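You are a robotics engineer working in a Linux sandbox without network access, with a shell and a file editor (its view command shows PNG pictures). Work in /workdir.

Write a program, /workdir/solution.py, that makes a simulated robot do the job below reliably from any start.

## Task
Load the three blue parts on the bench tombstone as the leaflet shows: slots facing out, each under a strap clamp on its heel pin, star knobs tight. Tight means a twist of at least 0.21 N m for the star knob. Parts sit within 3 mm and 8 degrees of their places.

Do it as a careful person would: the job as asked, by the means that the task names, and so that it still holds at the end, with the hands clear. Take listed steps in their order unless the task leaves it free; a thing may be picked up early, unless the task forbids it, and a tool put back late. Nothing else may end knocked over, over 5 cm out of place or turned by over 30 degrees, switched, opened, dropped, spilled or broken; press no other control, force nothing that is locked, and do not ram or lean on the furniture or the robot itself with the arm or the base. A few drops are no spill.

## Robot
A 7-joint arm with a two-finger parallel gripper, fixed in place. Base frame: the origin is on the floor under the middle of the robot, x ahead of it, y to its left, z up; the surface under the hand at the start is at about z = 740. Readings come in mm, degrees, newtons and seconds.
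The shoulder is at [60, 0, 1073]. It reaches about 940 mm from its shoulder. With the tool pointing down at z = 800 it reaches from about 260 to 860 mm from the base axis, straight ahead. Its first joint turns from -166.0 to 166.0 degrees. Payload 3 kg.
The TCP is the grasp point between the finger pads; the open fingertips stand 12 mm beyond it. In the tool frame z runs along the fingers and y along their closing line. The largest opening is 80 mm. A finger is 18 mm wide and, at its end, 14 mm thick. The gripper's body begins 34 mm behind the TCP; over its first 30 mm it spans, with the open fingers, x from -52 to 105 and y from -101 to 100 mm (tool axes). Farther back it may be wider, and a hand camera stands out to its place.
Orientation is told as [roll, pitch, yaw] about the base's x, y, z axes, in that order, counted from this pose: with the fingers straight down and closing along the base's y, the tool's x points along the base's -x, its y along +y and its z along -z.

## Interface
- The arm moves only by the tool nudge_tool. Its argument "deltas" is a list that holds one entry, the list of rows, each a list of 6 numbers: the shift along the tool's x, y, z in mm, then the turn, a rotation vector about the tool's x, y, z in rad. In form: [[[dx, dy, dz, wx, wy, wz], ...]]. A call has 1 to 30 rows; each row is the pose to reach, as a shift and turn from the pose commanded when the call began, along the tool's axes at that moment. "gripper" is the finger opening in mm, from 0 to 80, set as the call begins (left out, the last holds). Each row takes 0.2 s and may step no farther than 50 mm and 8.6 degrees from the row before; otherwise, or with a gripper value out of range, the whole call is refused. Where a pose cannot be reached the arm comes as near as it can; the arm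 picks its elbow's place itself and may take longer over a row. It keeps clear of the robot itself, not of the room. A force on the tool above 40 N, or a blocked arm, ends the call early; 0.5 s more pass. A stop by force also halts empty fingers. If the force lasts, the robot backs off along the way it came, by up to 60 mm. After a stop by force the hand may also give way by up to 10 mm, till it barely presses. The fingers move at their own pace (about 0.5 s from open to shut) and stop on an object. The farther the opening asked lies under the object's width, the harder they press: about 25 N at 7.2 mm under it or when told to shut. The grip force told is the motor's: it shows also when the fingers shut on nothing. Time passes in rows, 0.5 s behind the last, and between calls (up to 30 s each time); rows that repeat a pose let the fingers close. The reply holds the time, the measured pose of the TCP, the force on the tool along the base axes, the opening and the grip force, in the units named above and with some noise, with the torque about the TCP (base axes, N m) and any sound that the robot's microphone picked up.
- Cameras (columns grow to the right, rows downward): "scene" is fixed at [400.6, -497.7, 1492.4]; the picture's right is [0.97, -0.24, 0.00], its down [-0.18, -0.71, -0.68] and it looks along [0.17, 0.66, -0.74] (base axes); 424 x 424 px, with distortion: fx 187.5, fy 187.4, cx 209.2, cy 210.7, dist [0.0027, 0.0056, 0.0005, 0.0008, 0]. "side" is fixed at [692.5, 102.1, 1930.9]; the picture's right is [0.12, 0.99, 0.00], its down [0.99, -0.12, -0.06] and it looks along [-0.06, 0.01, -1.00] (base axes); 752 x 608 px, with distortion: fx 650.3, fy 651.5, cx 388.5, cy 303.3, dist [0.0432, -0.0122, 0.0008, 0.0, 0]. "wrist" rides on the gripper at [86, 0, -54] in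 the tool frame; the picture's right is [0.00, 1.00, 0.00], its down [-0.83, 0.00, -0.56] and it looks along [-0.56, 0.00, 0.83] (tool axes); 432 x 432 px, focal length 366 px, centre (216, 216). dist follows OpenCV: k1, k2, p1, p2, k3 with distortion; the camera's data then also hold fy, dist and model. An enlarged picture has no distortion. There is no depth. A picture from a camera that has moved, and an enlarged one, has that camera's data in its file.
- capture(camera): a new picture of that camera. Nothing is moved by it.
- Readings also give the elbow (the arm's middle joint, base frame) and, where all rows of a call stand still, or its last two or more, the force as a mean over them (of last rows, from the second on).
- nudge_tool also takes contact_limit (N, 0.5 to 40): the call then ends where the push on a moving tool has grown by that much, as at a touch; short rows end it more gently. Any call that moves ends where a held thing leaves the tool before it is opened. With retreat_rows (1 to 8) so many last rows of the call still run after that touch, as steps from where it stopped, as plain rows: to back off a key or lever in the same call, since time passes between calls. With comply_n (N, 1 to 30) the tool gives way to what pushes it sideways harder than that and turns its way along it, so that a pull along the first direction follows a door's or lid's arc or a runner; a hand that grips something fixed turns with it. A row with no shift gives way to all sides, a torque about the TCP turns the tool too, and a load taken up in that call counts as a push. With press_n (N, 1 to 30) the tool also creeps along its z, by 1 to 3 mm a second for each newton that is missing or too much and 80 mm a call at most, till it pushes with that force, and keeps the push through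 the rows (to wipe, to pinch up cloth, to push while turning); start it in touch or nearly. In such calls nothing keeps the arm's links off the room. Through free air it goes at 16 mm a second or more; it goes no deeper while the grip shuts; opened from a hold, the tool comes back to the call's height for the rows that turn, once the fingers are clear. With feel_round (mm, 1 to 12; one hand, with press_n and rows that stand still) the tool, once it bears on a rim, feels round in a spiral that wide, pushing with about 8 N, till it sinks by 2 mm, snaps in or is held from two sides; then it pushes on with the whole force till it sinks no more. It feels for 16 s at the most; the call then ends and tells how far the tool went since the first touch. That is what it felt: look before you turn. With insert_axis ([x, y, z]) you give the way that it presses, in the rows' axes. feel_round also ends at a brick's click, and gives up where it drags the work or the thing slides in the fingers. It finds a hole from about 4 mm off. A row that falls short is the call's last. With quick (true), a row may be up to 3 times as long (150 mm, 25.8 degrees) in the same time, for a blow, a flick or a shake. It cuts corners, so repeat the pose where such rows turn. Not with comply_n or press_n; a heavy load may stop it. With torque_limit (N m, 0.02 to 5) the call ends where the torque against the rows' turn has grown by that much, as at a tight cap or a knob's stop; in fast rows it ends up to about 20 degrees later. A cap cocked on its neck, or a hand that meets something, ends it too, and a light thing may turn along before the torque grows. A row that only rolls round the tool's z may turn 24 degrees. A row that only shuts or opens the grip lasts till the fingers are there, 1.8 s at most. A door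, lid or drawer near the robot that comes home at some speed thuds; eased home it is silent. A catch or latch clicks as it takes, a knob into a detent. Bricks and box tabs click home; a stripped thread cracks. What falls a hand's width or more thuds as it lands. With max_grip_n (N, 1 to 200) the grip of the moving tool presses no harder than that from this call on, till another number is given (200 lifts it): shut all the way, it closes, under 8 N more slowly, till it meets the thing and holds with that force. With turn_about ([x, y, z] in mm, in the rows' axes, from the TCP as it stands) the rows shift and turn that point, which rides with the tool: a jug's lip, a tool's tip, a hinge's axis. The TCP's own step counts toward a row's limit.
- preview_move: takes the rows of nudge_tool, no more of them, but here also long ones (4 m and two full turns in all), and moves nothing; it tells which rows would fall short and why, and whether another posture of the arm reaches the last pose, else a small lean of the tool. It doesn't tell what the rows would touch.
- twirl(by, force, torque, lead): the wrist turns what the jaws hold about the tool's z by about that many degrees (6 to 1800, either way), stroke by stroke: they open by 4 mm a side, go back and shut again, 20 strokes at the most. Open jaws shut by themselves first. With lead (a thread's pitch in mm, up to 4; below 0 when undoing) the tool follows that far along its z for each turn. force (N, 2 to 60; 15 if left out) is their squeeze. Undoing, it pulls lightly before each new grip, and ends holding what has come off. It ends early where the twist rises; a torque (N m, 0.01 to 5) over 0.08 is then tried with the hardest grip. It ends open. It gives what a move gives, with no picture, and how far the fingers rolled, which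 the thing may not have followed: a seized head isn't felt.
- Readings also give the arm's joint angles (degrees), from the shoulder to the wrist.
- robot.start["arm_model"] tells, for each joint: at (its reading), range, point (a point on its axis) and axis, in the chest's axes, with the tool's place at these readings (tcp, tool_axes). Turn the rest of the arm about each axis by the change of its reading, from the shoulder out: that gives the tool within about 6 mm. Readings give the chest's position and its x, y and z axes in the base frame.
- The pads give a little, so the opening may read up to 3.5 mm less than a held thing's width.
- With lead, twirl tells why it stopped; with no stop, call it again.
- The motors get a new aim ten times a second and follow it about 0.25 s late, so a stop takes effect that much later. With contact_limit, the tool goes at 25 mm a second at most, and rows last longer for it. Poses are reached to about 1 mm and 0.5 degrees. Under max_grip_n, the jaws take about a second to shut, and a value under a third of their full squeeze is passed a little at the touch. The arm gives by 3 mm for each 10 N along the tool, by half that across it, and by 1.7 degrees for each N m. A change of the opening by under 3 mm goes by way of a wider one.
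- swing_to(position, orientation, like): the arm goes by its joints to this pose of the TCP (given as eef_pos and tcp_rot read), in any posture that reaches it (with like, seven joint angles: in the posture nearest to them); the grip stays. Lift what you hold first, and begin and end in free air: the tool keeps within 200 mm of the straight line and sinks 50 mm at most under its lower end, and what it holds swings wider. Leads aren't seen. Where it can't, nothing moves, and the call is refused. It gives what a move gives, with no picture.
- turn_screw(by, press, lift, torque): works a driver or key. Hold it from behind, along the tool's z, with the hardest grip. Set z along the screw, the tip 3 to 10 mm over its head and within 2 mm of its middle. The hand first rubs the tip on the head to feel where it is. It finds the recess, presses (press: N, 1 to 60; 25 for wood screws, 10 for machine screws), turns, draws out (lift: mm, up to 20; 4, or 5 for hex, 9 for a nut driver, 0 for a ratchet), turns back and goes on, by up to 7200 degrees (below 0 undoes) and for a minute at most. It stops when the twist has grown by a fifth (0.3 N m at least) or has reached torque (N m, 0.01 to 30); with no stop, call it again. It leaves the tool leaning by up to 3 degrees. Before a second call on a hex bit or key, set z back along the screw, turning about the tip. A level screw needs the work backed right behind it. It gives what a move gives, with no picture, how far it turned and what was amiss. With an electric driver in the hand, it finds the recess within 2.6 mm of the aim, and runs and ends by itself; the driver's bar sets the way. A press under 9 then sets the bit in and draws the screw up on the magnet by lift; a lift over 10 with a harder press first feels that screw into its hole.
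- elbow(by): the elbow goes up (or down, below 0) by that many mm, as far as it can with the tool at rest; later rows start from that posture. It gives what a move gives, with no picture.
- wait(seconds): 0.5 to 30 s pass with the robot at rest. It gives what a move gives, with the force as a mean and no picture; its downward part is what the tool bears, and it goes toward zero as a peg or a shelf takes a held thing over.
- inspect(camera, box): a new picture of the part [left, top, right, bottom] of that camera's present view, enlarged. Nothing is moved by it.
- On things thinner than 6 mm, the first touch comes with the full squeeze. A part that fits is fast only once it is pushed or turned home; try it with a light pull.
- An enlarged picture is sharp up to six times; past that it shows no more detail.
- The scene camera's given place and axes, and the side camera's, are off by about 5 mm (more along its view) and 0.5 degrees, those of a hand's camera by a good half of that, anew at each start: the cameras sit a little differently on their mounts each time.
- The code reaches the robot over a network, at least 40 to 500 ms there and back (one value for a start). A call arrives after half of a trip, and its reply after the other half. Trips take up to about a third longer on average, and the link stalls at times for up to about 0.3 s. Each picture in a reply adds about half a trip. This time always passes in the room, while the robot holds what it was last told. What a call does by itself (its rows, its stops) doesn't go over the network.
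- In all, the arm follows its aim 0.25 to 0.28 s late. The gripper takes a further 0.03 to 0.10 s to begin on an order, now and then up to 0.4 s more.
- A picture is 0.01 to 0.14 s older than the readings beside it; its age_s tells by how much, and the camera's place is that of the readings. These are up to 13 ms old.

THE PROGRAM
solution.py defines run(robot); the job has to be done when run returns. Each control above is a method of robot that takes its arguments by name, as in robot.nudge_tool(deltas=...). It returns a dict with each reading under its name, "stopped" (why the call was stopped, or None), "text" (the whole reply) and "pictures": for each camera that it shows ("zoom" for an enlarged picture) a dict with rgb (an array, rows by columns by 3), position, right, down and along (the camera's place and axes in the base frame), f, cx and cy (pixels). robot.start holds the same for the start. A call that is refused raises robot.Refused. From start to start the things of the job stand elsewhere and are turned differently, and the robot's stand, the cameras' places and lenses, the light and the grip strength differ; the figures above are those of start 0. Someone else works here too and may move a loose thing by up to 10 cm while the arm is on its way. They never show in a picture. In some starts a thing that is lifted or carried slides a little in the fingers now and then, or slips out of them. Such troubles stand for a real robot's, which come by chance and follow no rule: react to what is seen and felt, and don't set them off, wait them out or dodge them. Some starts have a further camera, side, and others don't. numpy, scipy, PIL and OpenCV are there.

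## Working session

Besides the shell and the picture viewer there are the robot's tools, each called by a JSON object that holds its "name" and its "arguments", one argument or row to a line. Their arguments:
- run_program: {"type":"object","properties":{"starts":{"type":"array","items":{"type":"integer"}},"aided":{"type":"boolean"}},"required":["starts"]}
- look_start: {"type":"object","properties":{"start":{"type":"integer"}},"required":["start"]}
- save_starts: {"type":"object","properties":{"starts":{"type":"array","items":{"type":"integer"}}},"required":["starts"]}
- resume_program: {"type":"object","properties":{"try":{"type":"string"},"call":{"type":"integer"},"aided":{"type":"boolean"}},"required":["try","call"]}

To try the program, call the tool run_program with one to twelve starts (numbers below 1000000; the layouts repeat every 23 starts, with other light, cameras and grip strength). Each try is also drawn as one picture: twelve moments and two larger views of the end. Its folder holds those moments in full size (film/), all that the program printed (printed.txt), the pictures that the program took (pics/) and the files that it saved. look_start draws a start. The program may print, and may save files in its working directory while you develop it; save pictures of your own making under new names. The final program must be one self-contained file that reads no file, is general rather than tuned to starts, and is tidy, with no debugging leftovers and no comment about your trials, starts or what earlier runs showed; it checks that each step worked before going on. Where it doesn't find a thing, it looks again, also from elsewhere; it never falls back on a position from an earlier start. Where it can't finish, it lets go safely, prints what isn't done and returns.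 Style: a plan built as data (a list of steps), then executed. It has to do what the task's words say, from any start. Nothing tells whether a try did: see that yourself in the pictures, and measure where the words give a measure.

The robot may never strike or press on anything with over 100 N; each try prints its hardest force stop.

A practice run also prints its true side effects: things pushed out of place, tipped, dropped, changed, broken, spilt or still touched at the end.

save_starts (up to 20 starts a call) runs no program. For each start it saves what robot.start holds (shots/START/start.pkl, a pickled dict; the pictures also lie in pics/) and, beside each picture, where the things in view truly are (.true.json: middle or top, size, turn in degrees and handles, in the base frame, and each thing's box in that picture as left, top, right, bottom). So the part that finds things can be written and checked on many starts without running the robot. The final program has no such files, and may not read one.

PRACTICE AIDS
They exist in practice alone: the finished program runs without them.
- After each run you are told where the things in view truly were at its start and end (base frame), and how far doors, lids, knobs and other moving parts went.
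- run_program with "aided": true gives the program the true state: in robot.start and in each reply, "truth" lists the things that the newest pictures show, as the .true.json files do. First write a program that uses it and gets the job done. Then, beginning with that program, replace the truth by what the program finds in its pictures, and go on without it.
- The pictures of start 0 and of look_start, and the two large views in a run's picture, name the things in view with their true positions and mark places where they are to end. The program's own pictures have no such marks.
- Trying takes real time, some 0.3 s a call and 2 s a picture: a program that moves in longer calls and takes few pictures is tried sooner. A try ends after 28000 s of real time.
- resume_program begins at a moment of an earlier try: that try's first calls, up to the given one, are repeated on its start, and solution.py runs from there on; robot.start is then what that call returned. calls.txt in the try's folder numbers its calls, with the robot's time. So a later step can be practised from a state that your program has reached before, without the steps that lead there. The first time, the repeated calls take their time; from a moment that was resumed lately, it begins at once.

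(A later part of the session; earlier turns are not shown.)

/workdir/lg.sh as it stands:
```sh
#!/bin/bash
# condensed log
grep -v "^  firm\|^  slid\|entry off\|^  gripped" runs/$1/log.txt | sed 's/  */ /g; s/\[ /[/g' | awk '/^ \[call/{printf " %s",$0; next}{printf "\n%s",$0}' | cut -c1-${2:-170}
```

{"name": "run_program", "arguments": {
  "starts": [258,260,262,263,264,266,267,268,269,271,272,273]
}}

```text
start 258: the program ran to its end; ended at 1528 s after 493 calls; force stops 0; side effects: none; picture: runs/038_start258/film.png
truly, at the start (base frame, mm): blue part middle [504.0, 333.0, 792.0], turned -63.0 degrees; heel pin middle [628.0, -245.0, 757.0], turned 104.0 degrees; strap clamp middle [709.0, -472.0, 748.0], turned -24.0 degrees; blue part middle [534.0, 122.0, 792.0], turned -47.0 degrees; heel pin middle [692.0, -138.0, 757.0], turned -175.0 degrees; strap clamp middle [658.0, -298.0, 748.0], turned 105.0 degrees; blue part middle [582.0, 300.0, 792.0], turned -179.0 degrees; heel pin middle [735.0, -275.0, 757.0], turned -7.0 degrees; strap clamp middle [790.0, -75.0, 748.0], turned 163.0 degrees; star knob middle [407.0, -170.0, 750.0], turned -55.0 degrees; star knob middle [627.0, -425.0, 750.0], turned -12.0 degrees; star knob middle [772.0, -164.0, 750.0], turned -6.0 degrees
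truly, at the end (base frame, mm): blue part middle [636.0, 60.0, 850.0], turned -90.0 degrees; heel pin middle [696.0, 60.0, 889.0], turned -4.0 degrees; strap clamp middle [668.0, -30.0, 910.0], turned -90.0 degrees; blue part middle [636.0, -30.0, 850.0], turned -90.0 degrees; heel pin middle [696.0, 150.0, 889.0], turned 74.0 degrees; strap clamp middle [666.0, 60.0, 910.0], turned -90.0 degrees; blue part middle [636.0, 150.0, 850.0], turned -90.0 degrees; heel pin middle [696.0, -30.0, 889.0], turned 57.0 degrees; strap clamp middle [667.0, 150.0, 910.0], turned -90.0 degrees; star knob middle [666.0, 150.0, 928.0], turned 138.0 degrees; star knob middle [666.0, 60.0, 928.0], turned 133.0 degrees; star knob middle [666.0, -30.0, 928.0], turned -163.0 degrees
load heel pin at the middle station: the heel pin is not where it was
The tombstone is loaded and the knobs are tight.

start 260: the program ran to its end; ended at 1499 s after 505 calls; force stops 0; side effects: none; picture: runs/038_start260/film.png
truly, at the start (base frame, mm): blue part middle [680.0, 261.0, 804.0], turned -18.0 degrees; heel pin middle [613.0, -533.0, 757.0], turned 25.0 degrees; strap clamp middle [703.0, -390.0, 748.0], turned 47.0 degrees; blue part middle [518.0, 40.0, 792.0], turned -138.0 degrees; heel pin middle [810.0, -236.0, 757.0], turned -142.0 degrees; strap clamp middle [449.0, -177.0, 748.0], turned 22.0 degrees; blue part middle [805.0, 95.0, 792.0], turned 144.0 degrees; heel pin middle [675.0, -553.0, 757.0], turned -118.0 degrees; strap clamp middle [790.0, -465.0, 748.0], turned -83.0 degrees; star knob middle [539.0, -384.0, 750.0], turned 52.0 degrees; star knob middle [645.0, -480.0, 750.0], turned -78.0 degrees; star knob middle [802.0, -403.0, 750.0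], turned 89.0 degrees
truly, at the end (base frame, mm): blue part middle [636.0, -130.0, 850.0], turned -90.0 degrees; heel pin middle [696.0, -40.0, 889.0], turned -20.0 degrees; strap clamp middle [668.0, 50.0, 910.0], turned -90.0 degrees; blue part middle [636.0, 50.0, 850.0], turned -90.0 degrees; heel pin middle [696.0, -130.0, 889.0], turned -17.0 degrees; strap clamp middle [668.0, -41.0, 910.0], turned -90.0 degrees; blue part middle [636.0, -40.0, 850.0], turned -90.0 degrees; heel pin middle [696.0, 50.0, 889.0], turned 48.0 degrees; strap clamp middle [667.0, -130.0, 910.0], turned -90.0 degrees; star knob middle [666.0, -40.0, 928.0], turned 135.0 degrees; star knob middle [666.0, 50.0, 928.0], turned 71.0 degrees; star knob middle [666.0, -130.0, 928.0], turned -163.0 degrees
The tombstone is loaded and the knobs are tight.

start 262: the program ran to its end; ended at 1403 s after 458 calls; force stops 0; side effects: none; picture: runs/038_start262/film.png
truly, at the start (base frame, mm): blue part middle [776.0, 348.0, 792.0], turned 127.0 degrees; heel pin middle [750.0, -520.0, 757.0], turned -50.0 degrees; strap clamp middle [470.0, -236.0, 748.0], turned 34.0 degrees; blue part middle [481.0, 98.0, 792.0], turned -155.0 degrees; heel pin middle [626.0, -255.0, 757.0], turned -108.0 degrees; strap clamp middle [481.0, -529.0, 748.0], turned -27.0 degrees; blue part middle [558.0, 279.0, 804.0], turned -49.0 degrees; heel pin middle [795.0, 142.0, 757.0], turned 31.0 degrees; strap clamp middle [539.0, -330.0, 748.0], turned 95.0 degrees; star knob middle [734.0, -211.0, 750.0], turned 139.0 degrees; star knob middle [730.0, -97.0, 750.0], turned -127.0 degrees; star knob middle [674.0, -317.0, 750.0], turned -67.0 degrees
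truly, at the end (base frame, mm): blue part middle [586.0, -80.0, 850.0], turned -90.0 degrees; heel pin middle [646.0, -80.0, 889.0], turned 154.0 degrees; strap clamp middle [617.0, 11.0, 910.0], turned -90.0 degrees; blue part middle [585.0, 10.0, 850.0], turned -90.0 degrees; heel pin middle [646.0, 100.0, 889.0], turned 126.0 degrees; strap clamp middle [617.0, 100.0, 910.0], turned -90.0 degrees; blue part middle [585.0, 100.0, 850.0], turned -90.0 degrees; heel pin middle [646.0, 10.0, 889.0], turned 75.0 degrees; strap clamp middle [617.0, -79.0, 910.0], turned -90.0 degrees; star knob middle [616.0, 100.0, 928.0], turned 78.0 degrees; star knob middle [616.0, -80.0, 928.0], turned -108.0 degrees; star knob middle [616.0, 10.0, 928.0], turned 12.0 degrees
The tombstone is loaded and the knobs are tight.

start 263: the program ran to its end; ended at 880 s after 383 calls; force stops 0; side effects: none; picture: runs/038_start263/film.png
truly, at the start (base frame, mm): blue part middle [556.0, 488.0, 792.0], turned 27.0 degrees; heel pin middle [721.0, -169.0, 757.0], turned -30.0 degrees; strap clamp middle [544.0, 92.0, 748.0], turned -170.0 degrees; blue part middle [789.0, 277.0, 792.0], turned 52.0 degrees; heel pin middle [419.0, -197.0, 757.0], turned 93.0 degrees; strap clamp middle [676.0, -271.0, 748.0], turned -61.0 degrees; blue part middle [863.0, 333.0, 766.0], turned 162.0 degrees; heel pin middle [729.0, -84.0, 757.0], turned -113.0 degrees; strap clamp middle [646.0, -437.0, 748.0], turned 95.0 degrees; star knob middle [814.0, 77.0, 750.0], turned 137.0 degrees; star knob middle [841.0, -285.0, 750.0], turned 56.0 degrees; star knob middle [810.0, -58.0, 750.0], turned 43.0 degrees
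truly, at the end (base frame, mm): blue part middle [636.0, 110.0, 850.0], turned -90.0 degrees; heel pin middle [721.0, -169.0, 757.0], turned -30.0 degrees; strap clamp middle [544.0, 92.0, 748.0], turned -170.0 degrees; blue part middle [636.0, 200.0, 850.0], turned -90.0 degrees; heel pin middle [419.0, -197.0, 757.0], turned 93.0 degrees; strap clamp middle [676.0, -271.0, 748.0], turned -61.0 degrees; blue part middle [536.0, 118.0, 768.0], turned 14.0 degrees; heel pin middle [729.0, -84.0, 757.0], turned -113.0 degrees; strap clamp middle [646.0, -437.0, 748.0], turned 95.0 degrees; star knob middle [814.0, 77.0, 750.0], turned 137.0 degrees; star knob middle [841.0, -285.0, 750.0], turned 56.0 degrees; star knob middle [810.0, -58.0, 750.0], turned 43.0 degrees
load blue part at the right station: the arm was stopped on its way (the held thing left the tool; the commanded pose is now the measured one)
load blue part at the right station: the fingertips did not meet the top of the blue part
load blue part at the right station: the fingertips did not meet the top of the blue part
load blue part at the right station: the fingertips did not meet the top of the blue part
load blue part at the right station: the fingertips did not meet the top of the blue part
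load blue part at the right station: the fingertips did not meet the top of the blue part
load blue part at the right station: the fingertips did not meet the top of the blue part
load blue part at the right station: the fingertips did not meet the top of the blue part
load blue part at the right station: the fingertips did not meet the top of the blue part
load blue part at the right station: the fingertips did not meet the top of the blue part
load blue part at the right station: the fingertips did not meet the top of the blue part
load blue part at the right station: the fingertips did not meet the top of the blue part
Not done: load blue part at the right station; inspect blue part; clear; load heel pin at the middle station; load heel pin at the left station; load heel pin at the right station; inspect heel pin; load strap clamp at the middle station; load strap clamp at the left station; load strap clamp at the right station; inspect strap clamp; load star knob at the middle station; tighten star knob at the middle station; load star knob at the left station; tighten star knob at the left station; load star knob at the right station; tighten star knob at the right station; inspect star knob

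start 264: the program ran to its end; ended at 1429 s after 515 calls; force stops 0; side effects: none; picture: runs/038_start264/film.png
truly, at the start (base frame, mm): blue part middle [612.0, 301.0, 804.0], turned 99.0 degrees; heel pin middle [423.0, -238.0, 757.0], turned -179.0 degrees; strap clamp middle [477.0, -539.0, 748.0], turned -51.0 degrees; blue part middle [783.0, 192.0, 792.0], turned -107.0 degrees; heel pin middle [734.0, -22.0, 757.0], turned -71.0 degrees; strap clamp middle [532.0, -416.0, 748.0], turned -109.0 degrees; blue part middle [736.0, 375.0, 754.0], turned 4.0 degrees; heel pin middle [812.0, 24.0, 757.0], turned 1.0 degrees; strap clamp middle [734.0, -382.0, 748.0], turned 7.0 degrees; star knob middle [611.0, -232.0, 750.0], turned -127.0 degrees; star knob middle [398.0, -143.0, 750.0], turned 171.0 degrees; star knob middle [496.0, -178.0, 750.0], turned 98.0 degrees
truly, at the end (base frame, mm): blue part middle [585.0, -40.0, 850.0], turned -90.0 degrees; heel pin middle [646.0, -40.0, 889.0], turned 81.0 degrees; strap clamp middle [617.0, -40.0, 910.0], turned -90.0 degrees; blue part middle [585.0, 50.0, 850.0], turned -91.0 degrees; heel pin middle [646.0, -130.0, 889.0], turned 81.0 degrees; strap clamp middle [616.0, -131.0, 910.0], turned -91.0 degrees; blue part middle [585.0, -130.0, 850.0], turned 89.0 degrees; heel pin middle [646.0, 50.0, 889.0], turned 41.0 degrees; strap clamp middle [617.0, 49.0, 910.0], turned -90.0 degrees; star knob middle [616.0, -40.0, 928.0], turned -45.0 degrees; star knob middle [616.0, -130.0, 928.0], turned -47.0 degrees; star knob middle [616.0, 50.0, 928.0], turned -104.0 degrees
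load star knob at the middle station: the star knob did not come up well
The tombstone is loaded and the knobs are tight.

start 266: the program ran to its end; ended at 1383 s after 462 calls; force stops 0; side effects: none; picture: runs/038_start266/film.png
truly, at the start (base frame, mm): blue part middle [535.0, 434.0, 792.0], turned -153.0 degrees; heel pin middle [716.0, -54.0, 757.0], turned -128.0 degrees; strap clamp middle [665.0, -235.0, 748.0], turned -45.0 degrees; blue part middle [576.0, 322.0, 804.0], turned -110.0 degrees; heel pin middle [749.0, 46.0, 749.0], turned 87.0 degrees; strap clamp middle [399.0, -60.0, 748.0], turned -175.0 degrees; blue part middle [814.0, 356.0, 754.0], turned -69.0 degrees; heel pin middle [789.0, -301.0, 757.0], turned -19.0 degrees; strap clamp middle [683.0, -351.0, 748.0], turned -96.0 degrees; star knob middle [560.0, -385.0, 750.0], turned 103.0 degrees; star knob middle [703.0, -425.0, 750.0], turned -137.0 degrees; star knob middle [629.0, -425.0, 750.0], turned 152.0 degrees
truly, at the end (base frame, mm): blue part middle [585.0, 60.0, 850.0], turned -90.0 degrees; heel pin middle [646.0, 150.0, 889.0], turned -104.0 degrees; strap clamp middle [617.0, 150.0, 910.0], turned -90.0 degrees; blue part middle [585.0, 150.0, 850.0], turned -90.0 degrees; heel pin middle [646.0, -30.0, 889.0], turned -149.0 degrees; strap clamp middle [617.0, -30.0, 910.0], turned -90.0 degrees; blue part middle [586.0, -30.0, 850.0], turned 90.0 degrees; heel pin middle [646.0, 60.0, 889.0], turned 138.0 degrees; strap clamp middle [617.0, 60.0, 910.0], turned -90.0 degrees; star knob middle [616.0, 150.0, 928.0], turned 148.0 degrees; star knob middle [616.0, 60.0, 928.0], turned -95.0 degrees; star knob middle [616.0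, -30.0, 928.0], turned 26.0 degrees
The tombstone is loaded and the knobs are tight.

start 267: the program ran to its end; ended at 1356 s after 486 calls; force stops 0; side effects: none; picture: runs/038_start267/film.png
truly, at the start (base frame, mm): blue part middle [614.0, 340.0, 804.0], turned -18.0 degrees; heel pin middle [733.0, 108.0, 757.0], turned 72.0 degrees; strap clamp middle [749.0, -249.0, 748.0], turned -46.0 degrees; blue part middle [823.0, 382.0, 766.0], turned -5.0 degrees; heel pin middle [506.0, 4.0, 757.0], turned 71.0 degrees; strap clamp middle [620.0, -419.0, 748.0], turned -46.0 degrees; blue part middle [464.0, 300.0, 792.0], turned 9.0 degrees; heel pin middle [441.0, -189.0, 757.0], turned 54.0 degrees; strap clamp middle [464.0, -127.0, 748.0], turned -122.0 degrees; star knob middle [745.0, -341.0, 750.0], turned -171.0 degrees; star knob middle [769.0, -108.0, 750.0], turned 59.0 degrees; star knob middle [544.0, -370.0, 750.0], turned -128.0 degrees
truly, at the end (base frame, mm): blue part middle [585.0, 150.0, 850.0], turned -89.0 degrees; heel pin middle [646.0, 150.0, 889.0], turned 24.0 degrees; strap clamp middle [618.0, -30.0, 910.0], turned -90.0 degrees; blue part middle [585.0, -30.0, 850.0], turned 90.0 degrees; heel pin middle [646.0, -30.0, 889.0], turned 93.0 degrees; strap clamp middle [617.0, 60.0, 910.0], turned -90.0 degrees; blue part middle [586.0, 60.0, 850.0], turned -90.0 degrees; heel pin middle [646.0, 60.0, 889.0], turned 8.0 degrees; strap clamp middle [617.0, 150.0, 910.0], turned -90.0 degrees; star knob middle [616.0, 60.0, 928.0], turned 17.0 degrees; star knob middle [616.0, -30.0, 928.0], turned 140.0 degrees; star knob middle [616.0, 150.0, 928.0], turned -42.0 degrees
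load star knob at the right station: the star knob did not catch its thread
The tombstone is loaded and the knobs are tight.

start 268: the program ran to its end; ended at 1709 s after 640 calls; force stops 0; side effects: none; picture: runs/038_start268/film.png
truly, at the start (base frame, mm): blue part middle [708.0, 387.0, 804.0], turned -134.0 degrees; heel pin middle [865.0, -81.0, 757.0], turned 60.0 degrees; strap clamp middle [644.0, -223.0, 748.0], turned -12.0 degrees; blue part middle [638.0, 399.0, 804.0], turned -125.0 degrees; heel pin middle [820.0, 112.0, 757.0], turned 116.0 degrees; strap clamp middle [726.0, -219.0, 748.0], turned 66.0 degrees; blue part middle [813.0, 184.0, 792.0], turned -112.0 degrees; heel pin middle [628.0, -151.0, 757.0], turned -124.0 degrees; strap clamp middle [783.0, -347.0, 748.0], turned -105.0 degrees; star knob middle [539.0, 72.0, 750.0], turned -35.0 degrees; star knob middle [505.0, -274.0, 750.0], turned -146.0 degrees; star knob middle [731.0, -407.0, 750.0], turned -87.0 degrees
truly, at the end (base frame, mm): blue part middle [636.0, 110.0, 850.0], turned -90.0 degrees; heel pin middle [696.0, 200.0, 889.0], turned 36.0 degrees; strap clamp middle [666.0, 200.0, 910.0], turned -90.0 degrees; blue part middle [635.0, 20.0, 850.0], turned -90.0 degrees; heel pin middle [696.0, 110.0, 889.0], turned -16.0 degrees; strap clamp middle [667.0, 111.0, 910.0], turned -90.0 degrees; blue part middle [636.0, 200.0, 850.0], turned -90.0 degrees; heel pin middle [696.0, 20.0, 889.0], turned 6.0 degrees; strap clamp middle [667.0, 20.0, 910.0], turned -90.0 degrees; star knob middle [666.0, 200.0, 928.0], turned 73.0 degrees; star knob middle [666.0, 110.0, 928.0], turned -43.0 degrees; star knob middle [666.0,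 20.0, 928.0], turned -172.0 degrees
load heel pin at the right station: the heel pin did not come up well
load strap clamp at the middle station: the strap clamp did not come up well
load star knob at the right station: the star knob did not come up well
The tombstone is loaded and the knobs are tight.

start 269: the program ran to its end; ended at 1314 s after 472 calls; force stops 0; side effects: none; picture: runs/038_start269/film.png
truly, at the start (base frame, mm): blue part middle [671.0, 406.0, 804.0], turned -66.0 degrees; heel pin middle [703.0, -211.0, 757.0], turned -83.0 degrees; strap clamp middle [419.0, -151.0, 748.0], turned -46.0 degrees; blue part middle [781.0, 310.0, 792.0], turned 135.0 degrees; heel pin middle [722.0, 18.0, 757.0], turned -178.0 degrees; strap clamp middle [730.0, -390.0, 748.0], turned -98.0 degrees; blue part middle [794.0, 122.0, 792.0], turned 125.0 degrees; heel pin middle [698.0, -270.0, 757.0], turned -149.0 degrees; strap clamp middle [533.0, -213.0, 748.0], turned -153.0 degrees; star knob middle [472.0, 70.0, 750.0], turned -135.0 degrees; star knob middle [596.0, -365.0, 750.0], turned -11.0 degrees; star knob middle [470.0, -393.0, 750.0], turned -165.0 degrees
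truly, at the end (base frame, mm): blue part middle [586.0, 110.0, 850.0], turned -90.0 degrees; heel pin middle [646.0, 110.0, 889.0], turned 23.0 degrees; strap clamp middle [617.0, 109.0, 910.0], turned -90.0 degrees; blue part middle [586.0, 20.0, 850.0], turned -90.0 degrees; heel pin middle [646.0, 20.0, 889.0], turned -21.0 degrees; strap clamp middle [617.0, 21.0, 910.0], turned -90.0 degrees; blue part middle [585.0, 200.0, 850.0], turned -90.0 degrees; heel pin middle [646.0, 200.0, 889.0], turned -96.0 degrees; strap clamp middle [616.0, 199.0, 910.0], turned -90.0 degrees; star knob middle [616.0, 200.0, 928.0], turned 17.0 degrees; star knob middle [616.0, 20.0, 928.0], turned -158.0 degrees; star knob middle [616.0, 110.0, 928.0], turned -42.0 degrees
load star knob at the left station: the star knob did not come up well
The tombstone is loaded and the knobs are tight.

start 271: the program ran to its end; ended at 1328 s after 454 calls; force stops 0; side effects: none; picture: runs/038_start271/film.png
truly, at the start (base frame, mm): blue part middle [656.0, 274.0, 792.0], turned -152.0 degrees; heel pin middle [722.0, -123.0, 757.0], turned -52.0 degrees; strap clamp middle [682.0, -241.0, 748.0], turned -7.0 degrees; blue part middle [756.0, 295.0, 792.0], turned 12.0 degrees; heel pin middle [431.0, 128.0, 757.0], turned -6.0 degrees; strap clamp middle [385.0, -86.0, 748.0], turned -15.0 degrees; blue part middle [675.0, 450.0, 792.0], turned -9.0 degrees; heel pin middle [536.0, -227.0, 757.0], turned -9.0 degrees; strap clamp middle [688.0, -466.0, 748.0], turned 90.0 degrees; star knob middle [560.0, -346.0, 750.0], turned -21.0 degrees; star knob middle [456.0, -83.0, 750.0], turned -31.0 degrees; star knob middle [636.0, -403.0, 750.0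], turned 122.0 degrees
truly, at the end (base frame, mm): blue part middle [586.0, 60.0, 850.0], turned -90.0 degrees; heel pin middle [646.0, -30.0, 889.0], turned 145.0 degrees; strap clamp middle [617.0, 151.0, 910.0], turned -90.0 degrees; blue part middle [585.0, 150.0, 850.0], turned -90.0 degrees; heel pin middle [646.0, 150.0, 889.0], turned 23.0 degrees; strap clamp middle [617.0, -30.0, 910.0], turned -90.0 degrees; blue part middle [586.0, -30.0, 850.0], turned -90.0 degrees; heel pin middle [646.0, 60.0, 889.0], turned -66.0 degrees; strap clamp middle [618.0, 59.0, 910.0], turned -90.0 degrees; star knob middle [616.0, 150.0, 928.0], turned -164.0 degrees; star knob middle [616.0, 60.0, 928.0], turned 75.0 degrees; star knob middle [616.0, -30.0, 928.0], turned 77.0 degrees
load strap clamp at the right station: the strap clamp is not where it was
The tombstone is loaded and the knobs are tight.

start 272: the program ran to its end; ended at 1318 s after 459 calls; force stops 0; side effects: none; picture: runs/038_start272/film.png
truly, at the start (base frame, mm): blue part middle [757.0, 314.0, 792.0], turned -79.0 degrees; heel pin middle [496.0, 18.0, 757.0], turned -104.0 degrees; strap clamp middle [793.0, -50.0, 748.0], turned -94.0 degrees; blue part middle [674.0, 328.0, 792.0], turned -142.0 degrees; heel pin middle [795.0, -106.0, 757.0], turned 32.0 degrees; strap clamp middle [752.0, -409.0, 748.0], turned 62.0 degrees; blue part middle [680.0, 505.0, 792.0], turned -173.0 degrees; heel pin middle [547.0, -136.0, 757.0], turned 156.0 degrees; strap clamp middle [522.0, -72.0, 748.0], turned 58.0 degrees; star knob middle [783.0, -152.0, 750.0], turned -175.0 degrees; star knob middle [795.0, 160.0, 750.0], turned 101.0 degrees; star knob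 middle [451.0, -204.0, 750.0], turned 7.0 degrees
truly, at the end (base frame, mm): blue part middle [635.0, 110.0, 850.0], turned -89.0 degrees; heel pin middle [696.0, 110.0, 889.0], turned 152.0 degrees; strap clamp middle [668.0, 200.0, 910.0], turned -90.0 degrees; blue part middle [636.0, 200.0, 850.0], turned -90.0 degrees; heel pin middle [696.0, 200.0, 889.0], turned 125.0 degrees; strap clamp middle [667.0, 110.0, 910.0], turned -90.0 degrees; blue part middle [636.0, 20.0, 850.0], turned -90.0 degrees; heel pin middle [696.0, 20.0, 889.0], turned -85.0 degrees; strap clamp middle [667.0, 20.0, 910.0], turned -90.0 degrees; star knob middle [666.0, 200.0, 928.0], turned 15.0 degrees; star knob middle [666.0, 110.0, 928.0], turned -45.0 degrees; star knob middle [666.0, 20.0, 928.0], turned -163.0 degrees
load strap clamp at the right station: the strap clamp is not where it was
The tombstone is loaded and the knobs are tight.

start 273: the program ran to its end; ended at 1395 s after 501 calls; force stops 0; side effects: none; picture: runs/038_start273/film.png
truly, at the start (base frame, mm): blue part middle [702.0, 332.0, 792.0], turned -178.0 degrees; heel pin middle [462.0, -201.0, 757.0], turned -43.0 degrees; strap clamp middle [802.0, -3.0, 748.0], turned 78.0 degrees; blue part middle [626.0, 506.0, 792.0], turned 165.0 degrees; heel pin middle [515.0, 224.0, 757.0], turned -34.0 degrees; strap clamp middle [697.0, -243.0, 748.0], turned 12.0 degrees; blue part middle [534.0, 288.0, 792.0], turned -109.0 degrees; heel pin middle [779.0, -236.0, 757.0], turned 25.0 degrees; strap clamp middle [807.0, -106.0, 748.0], turned -132.0 degrees; star knob middle [606.0, -230.0, 750.0], turned 97.0 degrees; star knob middle [646.0, -335.0, 750.0],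 turned -140.0 degrees; star knob middle [798.0, -340.0, 750.0], turned -1.0 degrees
truly, at the end (base frame, mm): blue part middle [636.0, 20.0, 850.0], turned -90.0 degrees; heel pin middle [696.0, 110.0, 889.0], turned -59.0 degrees; strap clamp middle [667.0, 20.0, 910.0], turned -90.0 degrees; blue part middle [635.0, 110.0, 850.0], turned -90.0 degrees; heel pin middle [696.0, 20.0, 889.0], turned 26.0 degrees; strap clamp middle [667.0, 111.0, 910.0], turned -90.0 degrees; blue part middle [635.0, 200.0, 850.0], turned -90.0 degrees; heel pin middle [696.0, 200.0, 889.0], turned -61.0 degrees; strap clamp middle [667.0, 200.0, 910.0], turned -90.0 degrees; star knob middle [666.0, 110.0, 928.0], turned -168.0 degrees; star knob middle [666.0, 200.0, 928.0], turned 17.0 degrees; star knob middle [666.0, 20.0, 928.0], turned -102.0 degrees
load heel pin at the right station: the heel pin did not come up well
load strap clamp at the middle station: the strap clamp is not where it was
The tombstone is loaded and the knobs are tight.
```

```bash
cd /workdir && export OMP_NUM_THREADS=1 OPENBLAS_NUM_THREADS=1; ./lg.sh 038_start263 220 | sed -n 14,48p; grep -n "did not meet" -B6 runs/038_start263/log.txt | head -30; ls runs/038_start263/pics | tail -12
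```

```text
 blue part at [410. 329.9 792. ] cost 0.6 lean 8 grasp [0. 0. 86.]
 confirm 0.97 [-0.3 0.2 0. ] 0.4
 left -0.0 early 0.0 off [0.4 0.4 -0. ] force [-1.3, -0.9, 0.8]
load blue part at the right station (255 s)  [call 104]
 blue part at [862.8 332.7 765.8] cost 7.0 lean 30 grasp [0. 0. 95.]
 confirm 0.92 [-0. 0.1 -0. ] 0.0
 staging at [410. 330. 740.]
load blue part at the right station (318 s)  [call 129]
 blue part at [409.9 329. 792. ] cost 0.6 lean 8 grasp [0. 0. 86.]
 confirm 0.97 [0.5 0. -0. ] 0.1
!! load blue part at the right station: the arm was stopped on its way (the held thing left the tool; the commanded pose is now the measured one)
load blue part at the right station (353 s)  [call 145]
 blue part 0.0 0.68 [0.1 -0.4 -0.6] 0.1
 blue part 90.0 0.86 [0.3 -0. -0.4] -0.2
survey pin [721 -168 757] 0 | pin [729 -84 757] 0 | pin [419 -197 757] 0 | lamp [676 -271 748] 0 | lamp [646 -437 748] 0 | knob [814 77 751] 0 | knob [810 -58 751] 0 | knob [841 -285 751] 0
survey pin [721 -169 757] 0 | pin [729 -83 757] 0 | pin [420 -197 757] 0 | lamp [676 -271 748] 0 | lamp [646 -437 748] 0 | knob [814 77 750] 0 | knob [810 -58 751] 0 | knob [841 -285 751] 0 | part [536 118 767] 105
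survey pin [722 -168 757] 0 | pin [729 -83 757] 0 | pin [420 -197 757] 0 | lamp [676 -271 748] 0 | lamp [646 -437 748] 0 | knob [814 77 750] 0 | knob [810 -58 750] 0 | knob [841 -285 751] 0 | part [536 118 768] 105
 doubt strap clamp [560. 57. 740.]
 doubt strap clamp [729. -75. 740.]
load blue part at the right station (532 s)  [call 224]
 dragging blue part by [-25. 4. 0.]
 confirm 0.71 [-1.6 1.2 -0. ] -0.6
!! load blue part at the right station: the fingertips did not meet the top of the blue part
load blue part at the right station (560 s)  [call 236]
load blue part at the right station (563 s)  [call 238]
 dragging blue part by [-25. 0. 0.]
 confirm 0.78 [-0.9 -0.5 -0. ] -0.4
!! load blue part at the right station: the fingertips did not meet the top of the blue part
load blue part at the right station (590 s)  [call 250]
load blue part at the right station (593 s)  [call 252]
 dragging blue part by [-25. 0. 0.]
 confirm 0.75 [-1.6 0.3 -0. ] -0.7
!! load blue part at the right station: the fingertips did not meet the top of the blue part
load blue part at the right station (621 s)  [call 264]
load blue part at the right station (625 s)  [call 266]
52-  doubt strap clamp [560.  57. 740.]
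53-  doubt strap clamp [729. -75. 740.]
54-load blue part at the right station (532 s)
55-   [call 224]
56-  dragging blue part by [-25.   4.   0.]
57-  confirm 0.71 [-1.6  1.2 -0. ] -0.6
58:!! load blue part at the right station: the fingertips did not meet the top of the blue part
59-load blue part at the right station (560 s)
60-   [call 236]
61-load blue part at the right station (563 s)
62-   [call 238]
63-  dragging blue part by [-25.   0.   0.]
64-  confirm 0.78 [-0.9 -0.5 -0. ] -0.4
65:!! load blue part at the right station: the fingertips did not meet the top of the blue part
66-load blue part at the right station (590 s)
67-   [call 250]
68-load blue part at the right station (593 s)
69-   [call 252]
70-  dragging blue part by [-25.   0.   0.]
71-  confirm 0.75 [-1.6  0.3 -0. ] -0.7
72:!! load blue part at the right station: the fingertips did not meet the top of the blue part
73-load blue part at the right station (621 s)
74-   [call 264]
75-load blue part at the right station (625 s)
76-   [call 266]
77-  dragging blue part by [-25.   0.   0.]
78-  confirm 0.74 [-1.7  0.5 -0. ] -0.7
79:!! load blue part at the right station: the fingertips did not meet the top of the blue part
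80-load blue part at the right station (652 s)
81-   [call 278]
410_wrist.json
410_wrist.png
416_zoom.json
416_zoom.png
418_zoom.json
418_zoom.png
420_zoom.json
420_zoom.png
425_wrist.json
425_wrist.png
432_wrist.json
432_wrist.png
```

View /workdir/runs/038_start263/film.png

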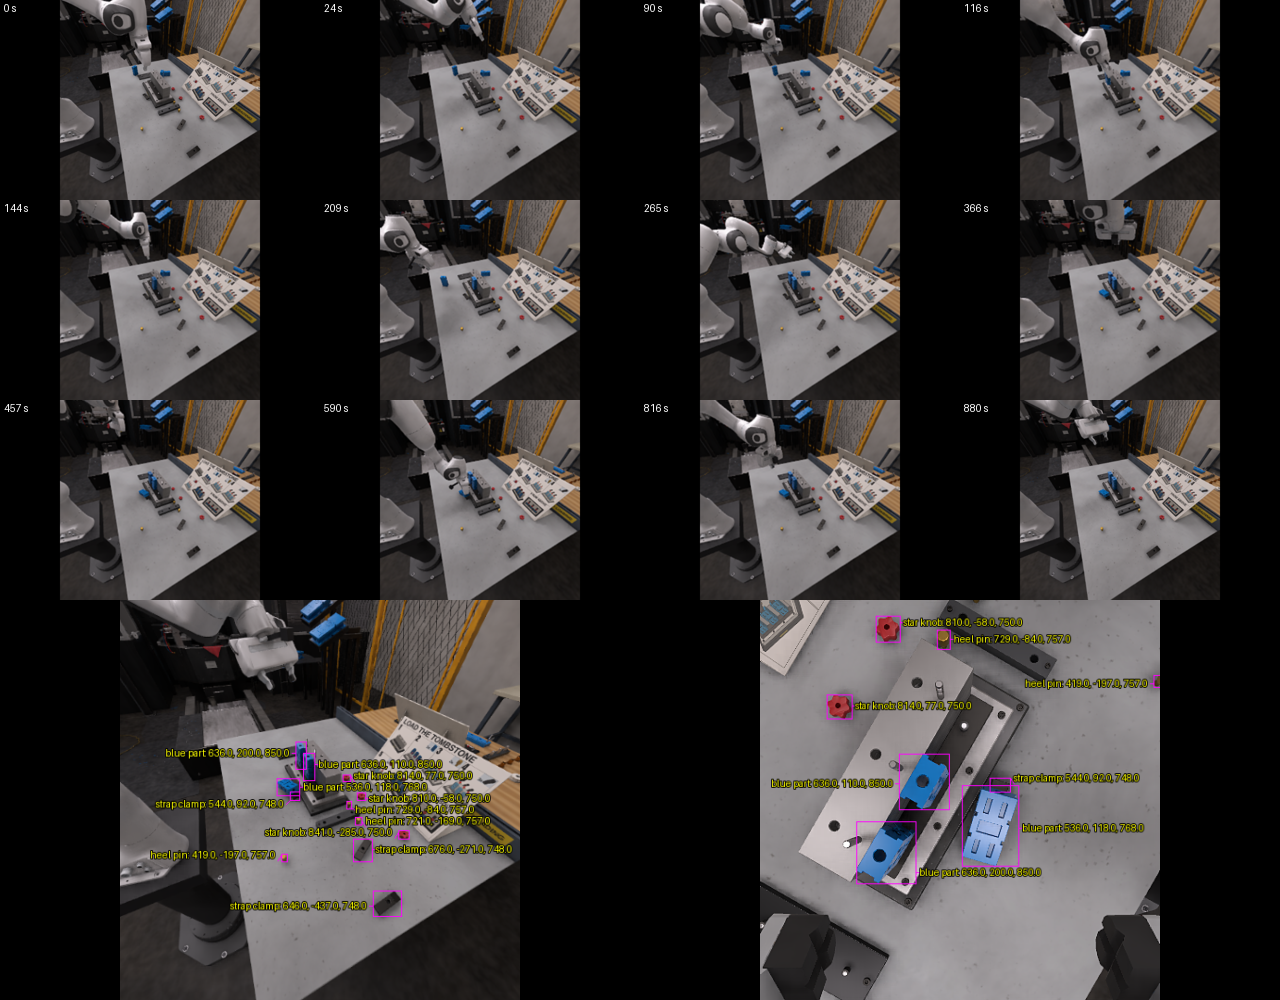

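```bash
cd /workdir && export OMP_NUM_THREADS=1 OPENBLAS_NUM_THREADS=1 && python3 t28.py runs/038_start263 140 146; python3 t28.py runs/038_start263 232 238; cat t60.py; cat x3.py; cat src/dev.py; cat build.py
```

```text
140 swing_to {}  340.7 [409.7, 328.9, 871.3] [0.2, 7.4, -150.0] F [0.0, 0.1, 1.2] T [0.0, 0.01, 0.06] w 61.9 j7 -160.7 None 
141 nudge_tool {'contact_limit': 5.0} 16 344.7 [410.5, 329.1, 826.2] [0.2, 7.4, -150.0] F [0.7, 0.0, 0.8] T [-0.01, -0.02, -0.03] w 61.9 j7 -157.9 None 
142 nudge_tool {'gripper': 50.0} 3 346.3 [410.5, 329.1, 826.3] [0.2, 7.4, -150.0] F [0.0, 0.0, 0.5] T [0.0, -0.01, -0.01] w 52.1 j7 -158.0 None chest axes: [[1.0, 0.0, 0.0], [0.0, 1.0, 0.0], [0.0, 0.0, 1.0]]
143 nudge_tool {'gripper': 0.0} 3 348.0 [410.5, 329.1, 826.3] [0.2, 7.4, -150.0] F [0.0, -0.1, 0.0] T [0.02, -0.02, 0.01] w 51.7 j7 -158.0 None chest axes: [[1.0, 0.0, 0.0], [0.0, 1.0, 0.0], [0.0, 0.0, 1.0]]
144 nudge_tool {} 9 350.6 [409.8, 329.8, 955.6] [0.2, 7.4, -150.0] F [-0.3, 2.0, -1.3] T [-0.04, 0.02, 0.04] w 51.7 j7 -164.0 None 
145 swing_to {}  353.0 [581.5, 18.2, 954.4] [-0.2, 7.3, 179.7] F [0.5, 0.3, -0.8] T [-0.03, 0.02, -0.06] w 0.0 j7 -178.3 the held thing left the tool; the commanded pose is now the measured one stopped: the held thing left the tool; the commanded pose is now the measured one
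232 swing_to {}  551.3 [536.5, 117.9, 878.1] [0.0, 0.3, 30.2] F [-0.2, 0.0, 0.2] T [0.0, -0.01, 0.04] w 0.0 j7 -15.8 None 
233 nudge_tool {'contact_limit': 5.0} 6 554.4 [536.7, 117.1, 821.3] [0.0, 0.2, 30.1] F [-0.8, -0.8, 0.4] T [0.0, 0.0, 0.01] w 0.0 j7 -15.5 None 
234 capture
235 swing_to {}  556.0 [534.5, 119.0, 821.2] [0.0, 0.1, 29.6] F [-0.8, 0.6, -0.1] T [-0.01, -0.01, -0.01] w 0.0 j7 -14.7 None 
236 nudge_tool {'contact_limit': 5.0} 15 559.8 [535.2, 119.2, 799.9] [0.0, 0.2, 29.6] F [1.3, 0.1, 0.7] T [0.0, 0.03, 0.0] w 0.0 j7 -14.6 None 
237 nudge_tool {} 2 561.1 [535.1, 119.1, 799.8] [0.0, 0.2, 29.6] F [-0.6, 1.0, 0.2] T [0.0, 0.0, 0.01] w 0.0 j7 -14.6 None chest axes: [[1.0, 0.0, 0.0], [0.0, 1.0, 0.0], [0.0, 0.0, 1.0]]
"""dry run from a saved state: t60.py DIR CALL s|p|n|k"""
from t30 import *
from st import job_at
j=job_at(sys.argv[1],int(sys.argv[2])); kind={'s':STRAP,'p':PART,'n':PIN,'k':KNOB}[sys.argv[3]]
J=Dry(j.arm,j.scene); ok='FAIL loop'
try:
    for _ in range(12):
        todo=[q for q in (Step('load',kind,x) for x in STATIONS) if not J.is_done(q)]
        if not todo: ok='ok'; break
        J.load(todo[0])
except Trouble as e: ok='FAIL '+str(e)
print(ok,' '.join(J.o))
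TRIES_PER_STEP = 5
def run(robot):
    job = Job(robot)
    job.execute([Step("load", PIN, s) for s in STATIONS] + [Step("inspect", PIN)])


# ==== development only: record every call for offline replay ====
import pickle as _pickle, time as _time
_run = run
_logf = open('log.txt', 'w')
def log(text):
    _logf.write(text and text + '\n'); _logf.flush()
_print = print
def print(*a):
    _print(*a); log('!! ' + ' '.join(map(str, a)))
class _Recorder:
    def __init__(self, robot):
        self._r = robot; self.start = robot.start; self.Refused = robot.Refused
        self.count = 0
        self._f = open('rec.pkl', 'wb'); self._put(('start', {}, robot.start))
    def _put(self, x):
        _pickle.dump(x, self._f); self._f.flush()
    def __getattr__(self, name):
        def f(**kw):
            self.count += 1
            try: r = getattr(self._r, name)(**kw)
            except self.Refused as e:
                self._put((name, kw, str(e))); raise
            self._put((name, kw, r)); return r
        return f
def run(robot):
    _run(_Recorder(robot))

_attempt, _init = Job.attempt, Job.__init__
_states = {}
def _att(self, step):
    T = lambda t: t and (t.kind.name, t.pose.copy(), t.station, t.tight)
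    c = self.eyes.camera; a = self.arm
    _states[a.robot.count] = dict(bench=self.scene.bench, leaflet=(self.scene.leaflet.frames, self.scene.leaflet.halves), things=[T(t) for t in self.scene.things],
        camera=(c.correction, c.bias, c.white), finished=[PLAN.index(s) for s in self.finished if s in PLAN], held=T(self.hands.held), width=self.hands.width,
        reading={k: v for k, v in a.reading.items() if k != 'pictures'}, aim=a.aim, troubled=self.troubled)
    _pickle.dump(_states, open('states.pkl', 'wb')); log(f'   [call {a.robot.count}]')
    _attempt(self, step)
def _in(self, robot):
    if not RESUME: return _init(self, robot)
    d, n = RESUME
    robot.start = _pickle.load(open(f'/workdir/{d}/rec.pkl', 'rb'))[2]
    _init(self, robot); restore(self, _pickle.load(open(f'/workdir/{d}/states.pkl', 'rb'))[n])
def restore(self, s):
    K = {k.name: k for k in KINDS}; T = lambda t: t and Thing(K[t[0]], *t[1:]); c = self.eyes.camera
    self.scene.bench = s['bench']; self.scene.leaflet = Boxes(*s['leaflet']); self.scene.things = [T(t) for t in s['things']]
    c.correction, c.bias, c.white = s['camera']; self.finished = {PLAN[i] for i in s['finished']}
    self.hands.hold(T(s['held'])); self.hands.width = s['width']; self.arm.note(s['reading']); self.arm.aim = s['aim']; self.troubled = s['troubled']
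Job.attempt, Job.__init__ = _att, _in
import sys,glob,os,re
# build.py [dev|final] [extra files...];  RESUME="dir call" in the environment resumes a dev run
parts=sorted(glob.glob('/workdir/src/s[0-9]_*.py'))
s=''.join(open(p).read() for p in parts)
open('/workdir/lib.py','w').write(s+'\ndef log(text): pass\n'+open('/workdir/devlib.py').read())
clean=''.join(l for l in s.splitlines(True) if not re.match(r'\s*log\(',l))
compile(clean,'final','exec'); open('/workdir/final_preview.py','w').write(clean)
for p in sys.argv[2:]: s+='\n\n'+open(p).read()
if len(sys.argv)>1 and sys.argv[1]=='dev':
    r=os.environ.get('RESUME','').split()
    s+=f'\nRESUME={(r[0],int(r[1])) if r else None}\n'+open('/workdir/src/dev.py').read()
    open('/workdir/solution.py','w').write(s)
if len(sys.argv)>1 and sys.argv[1]=='final': open('/workdir/solution.py','w').write(clean)
```

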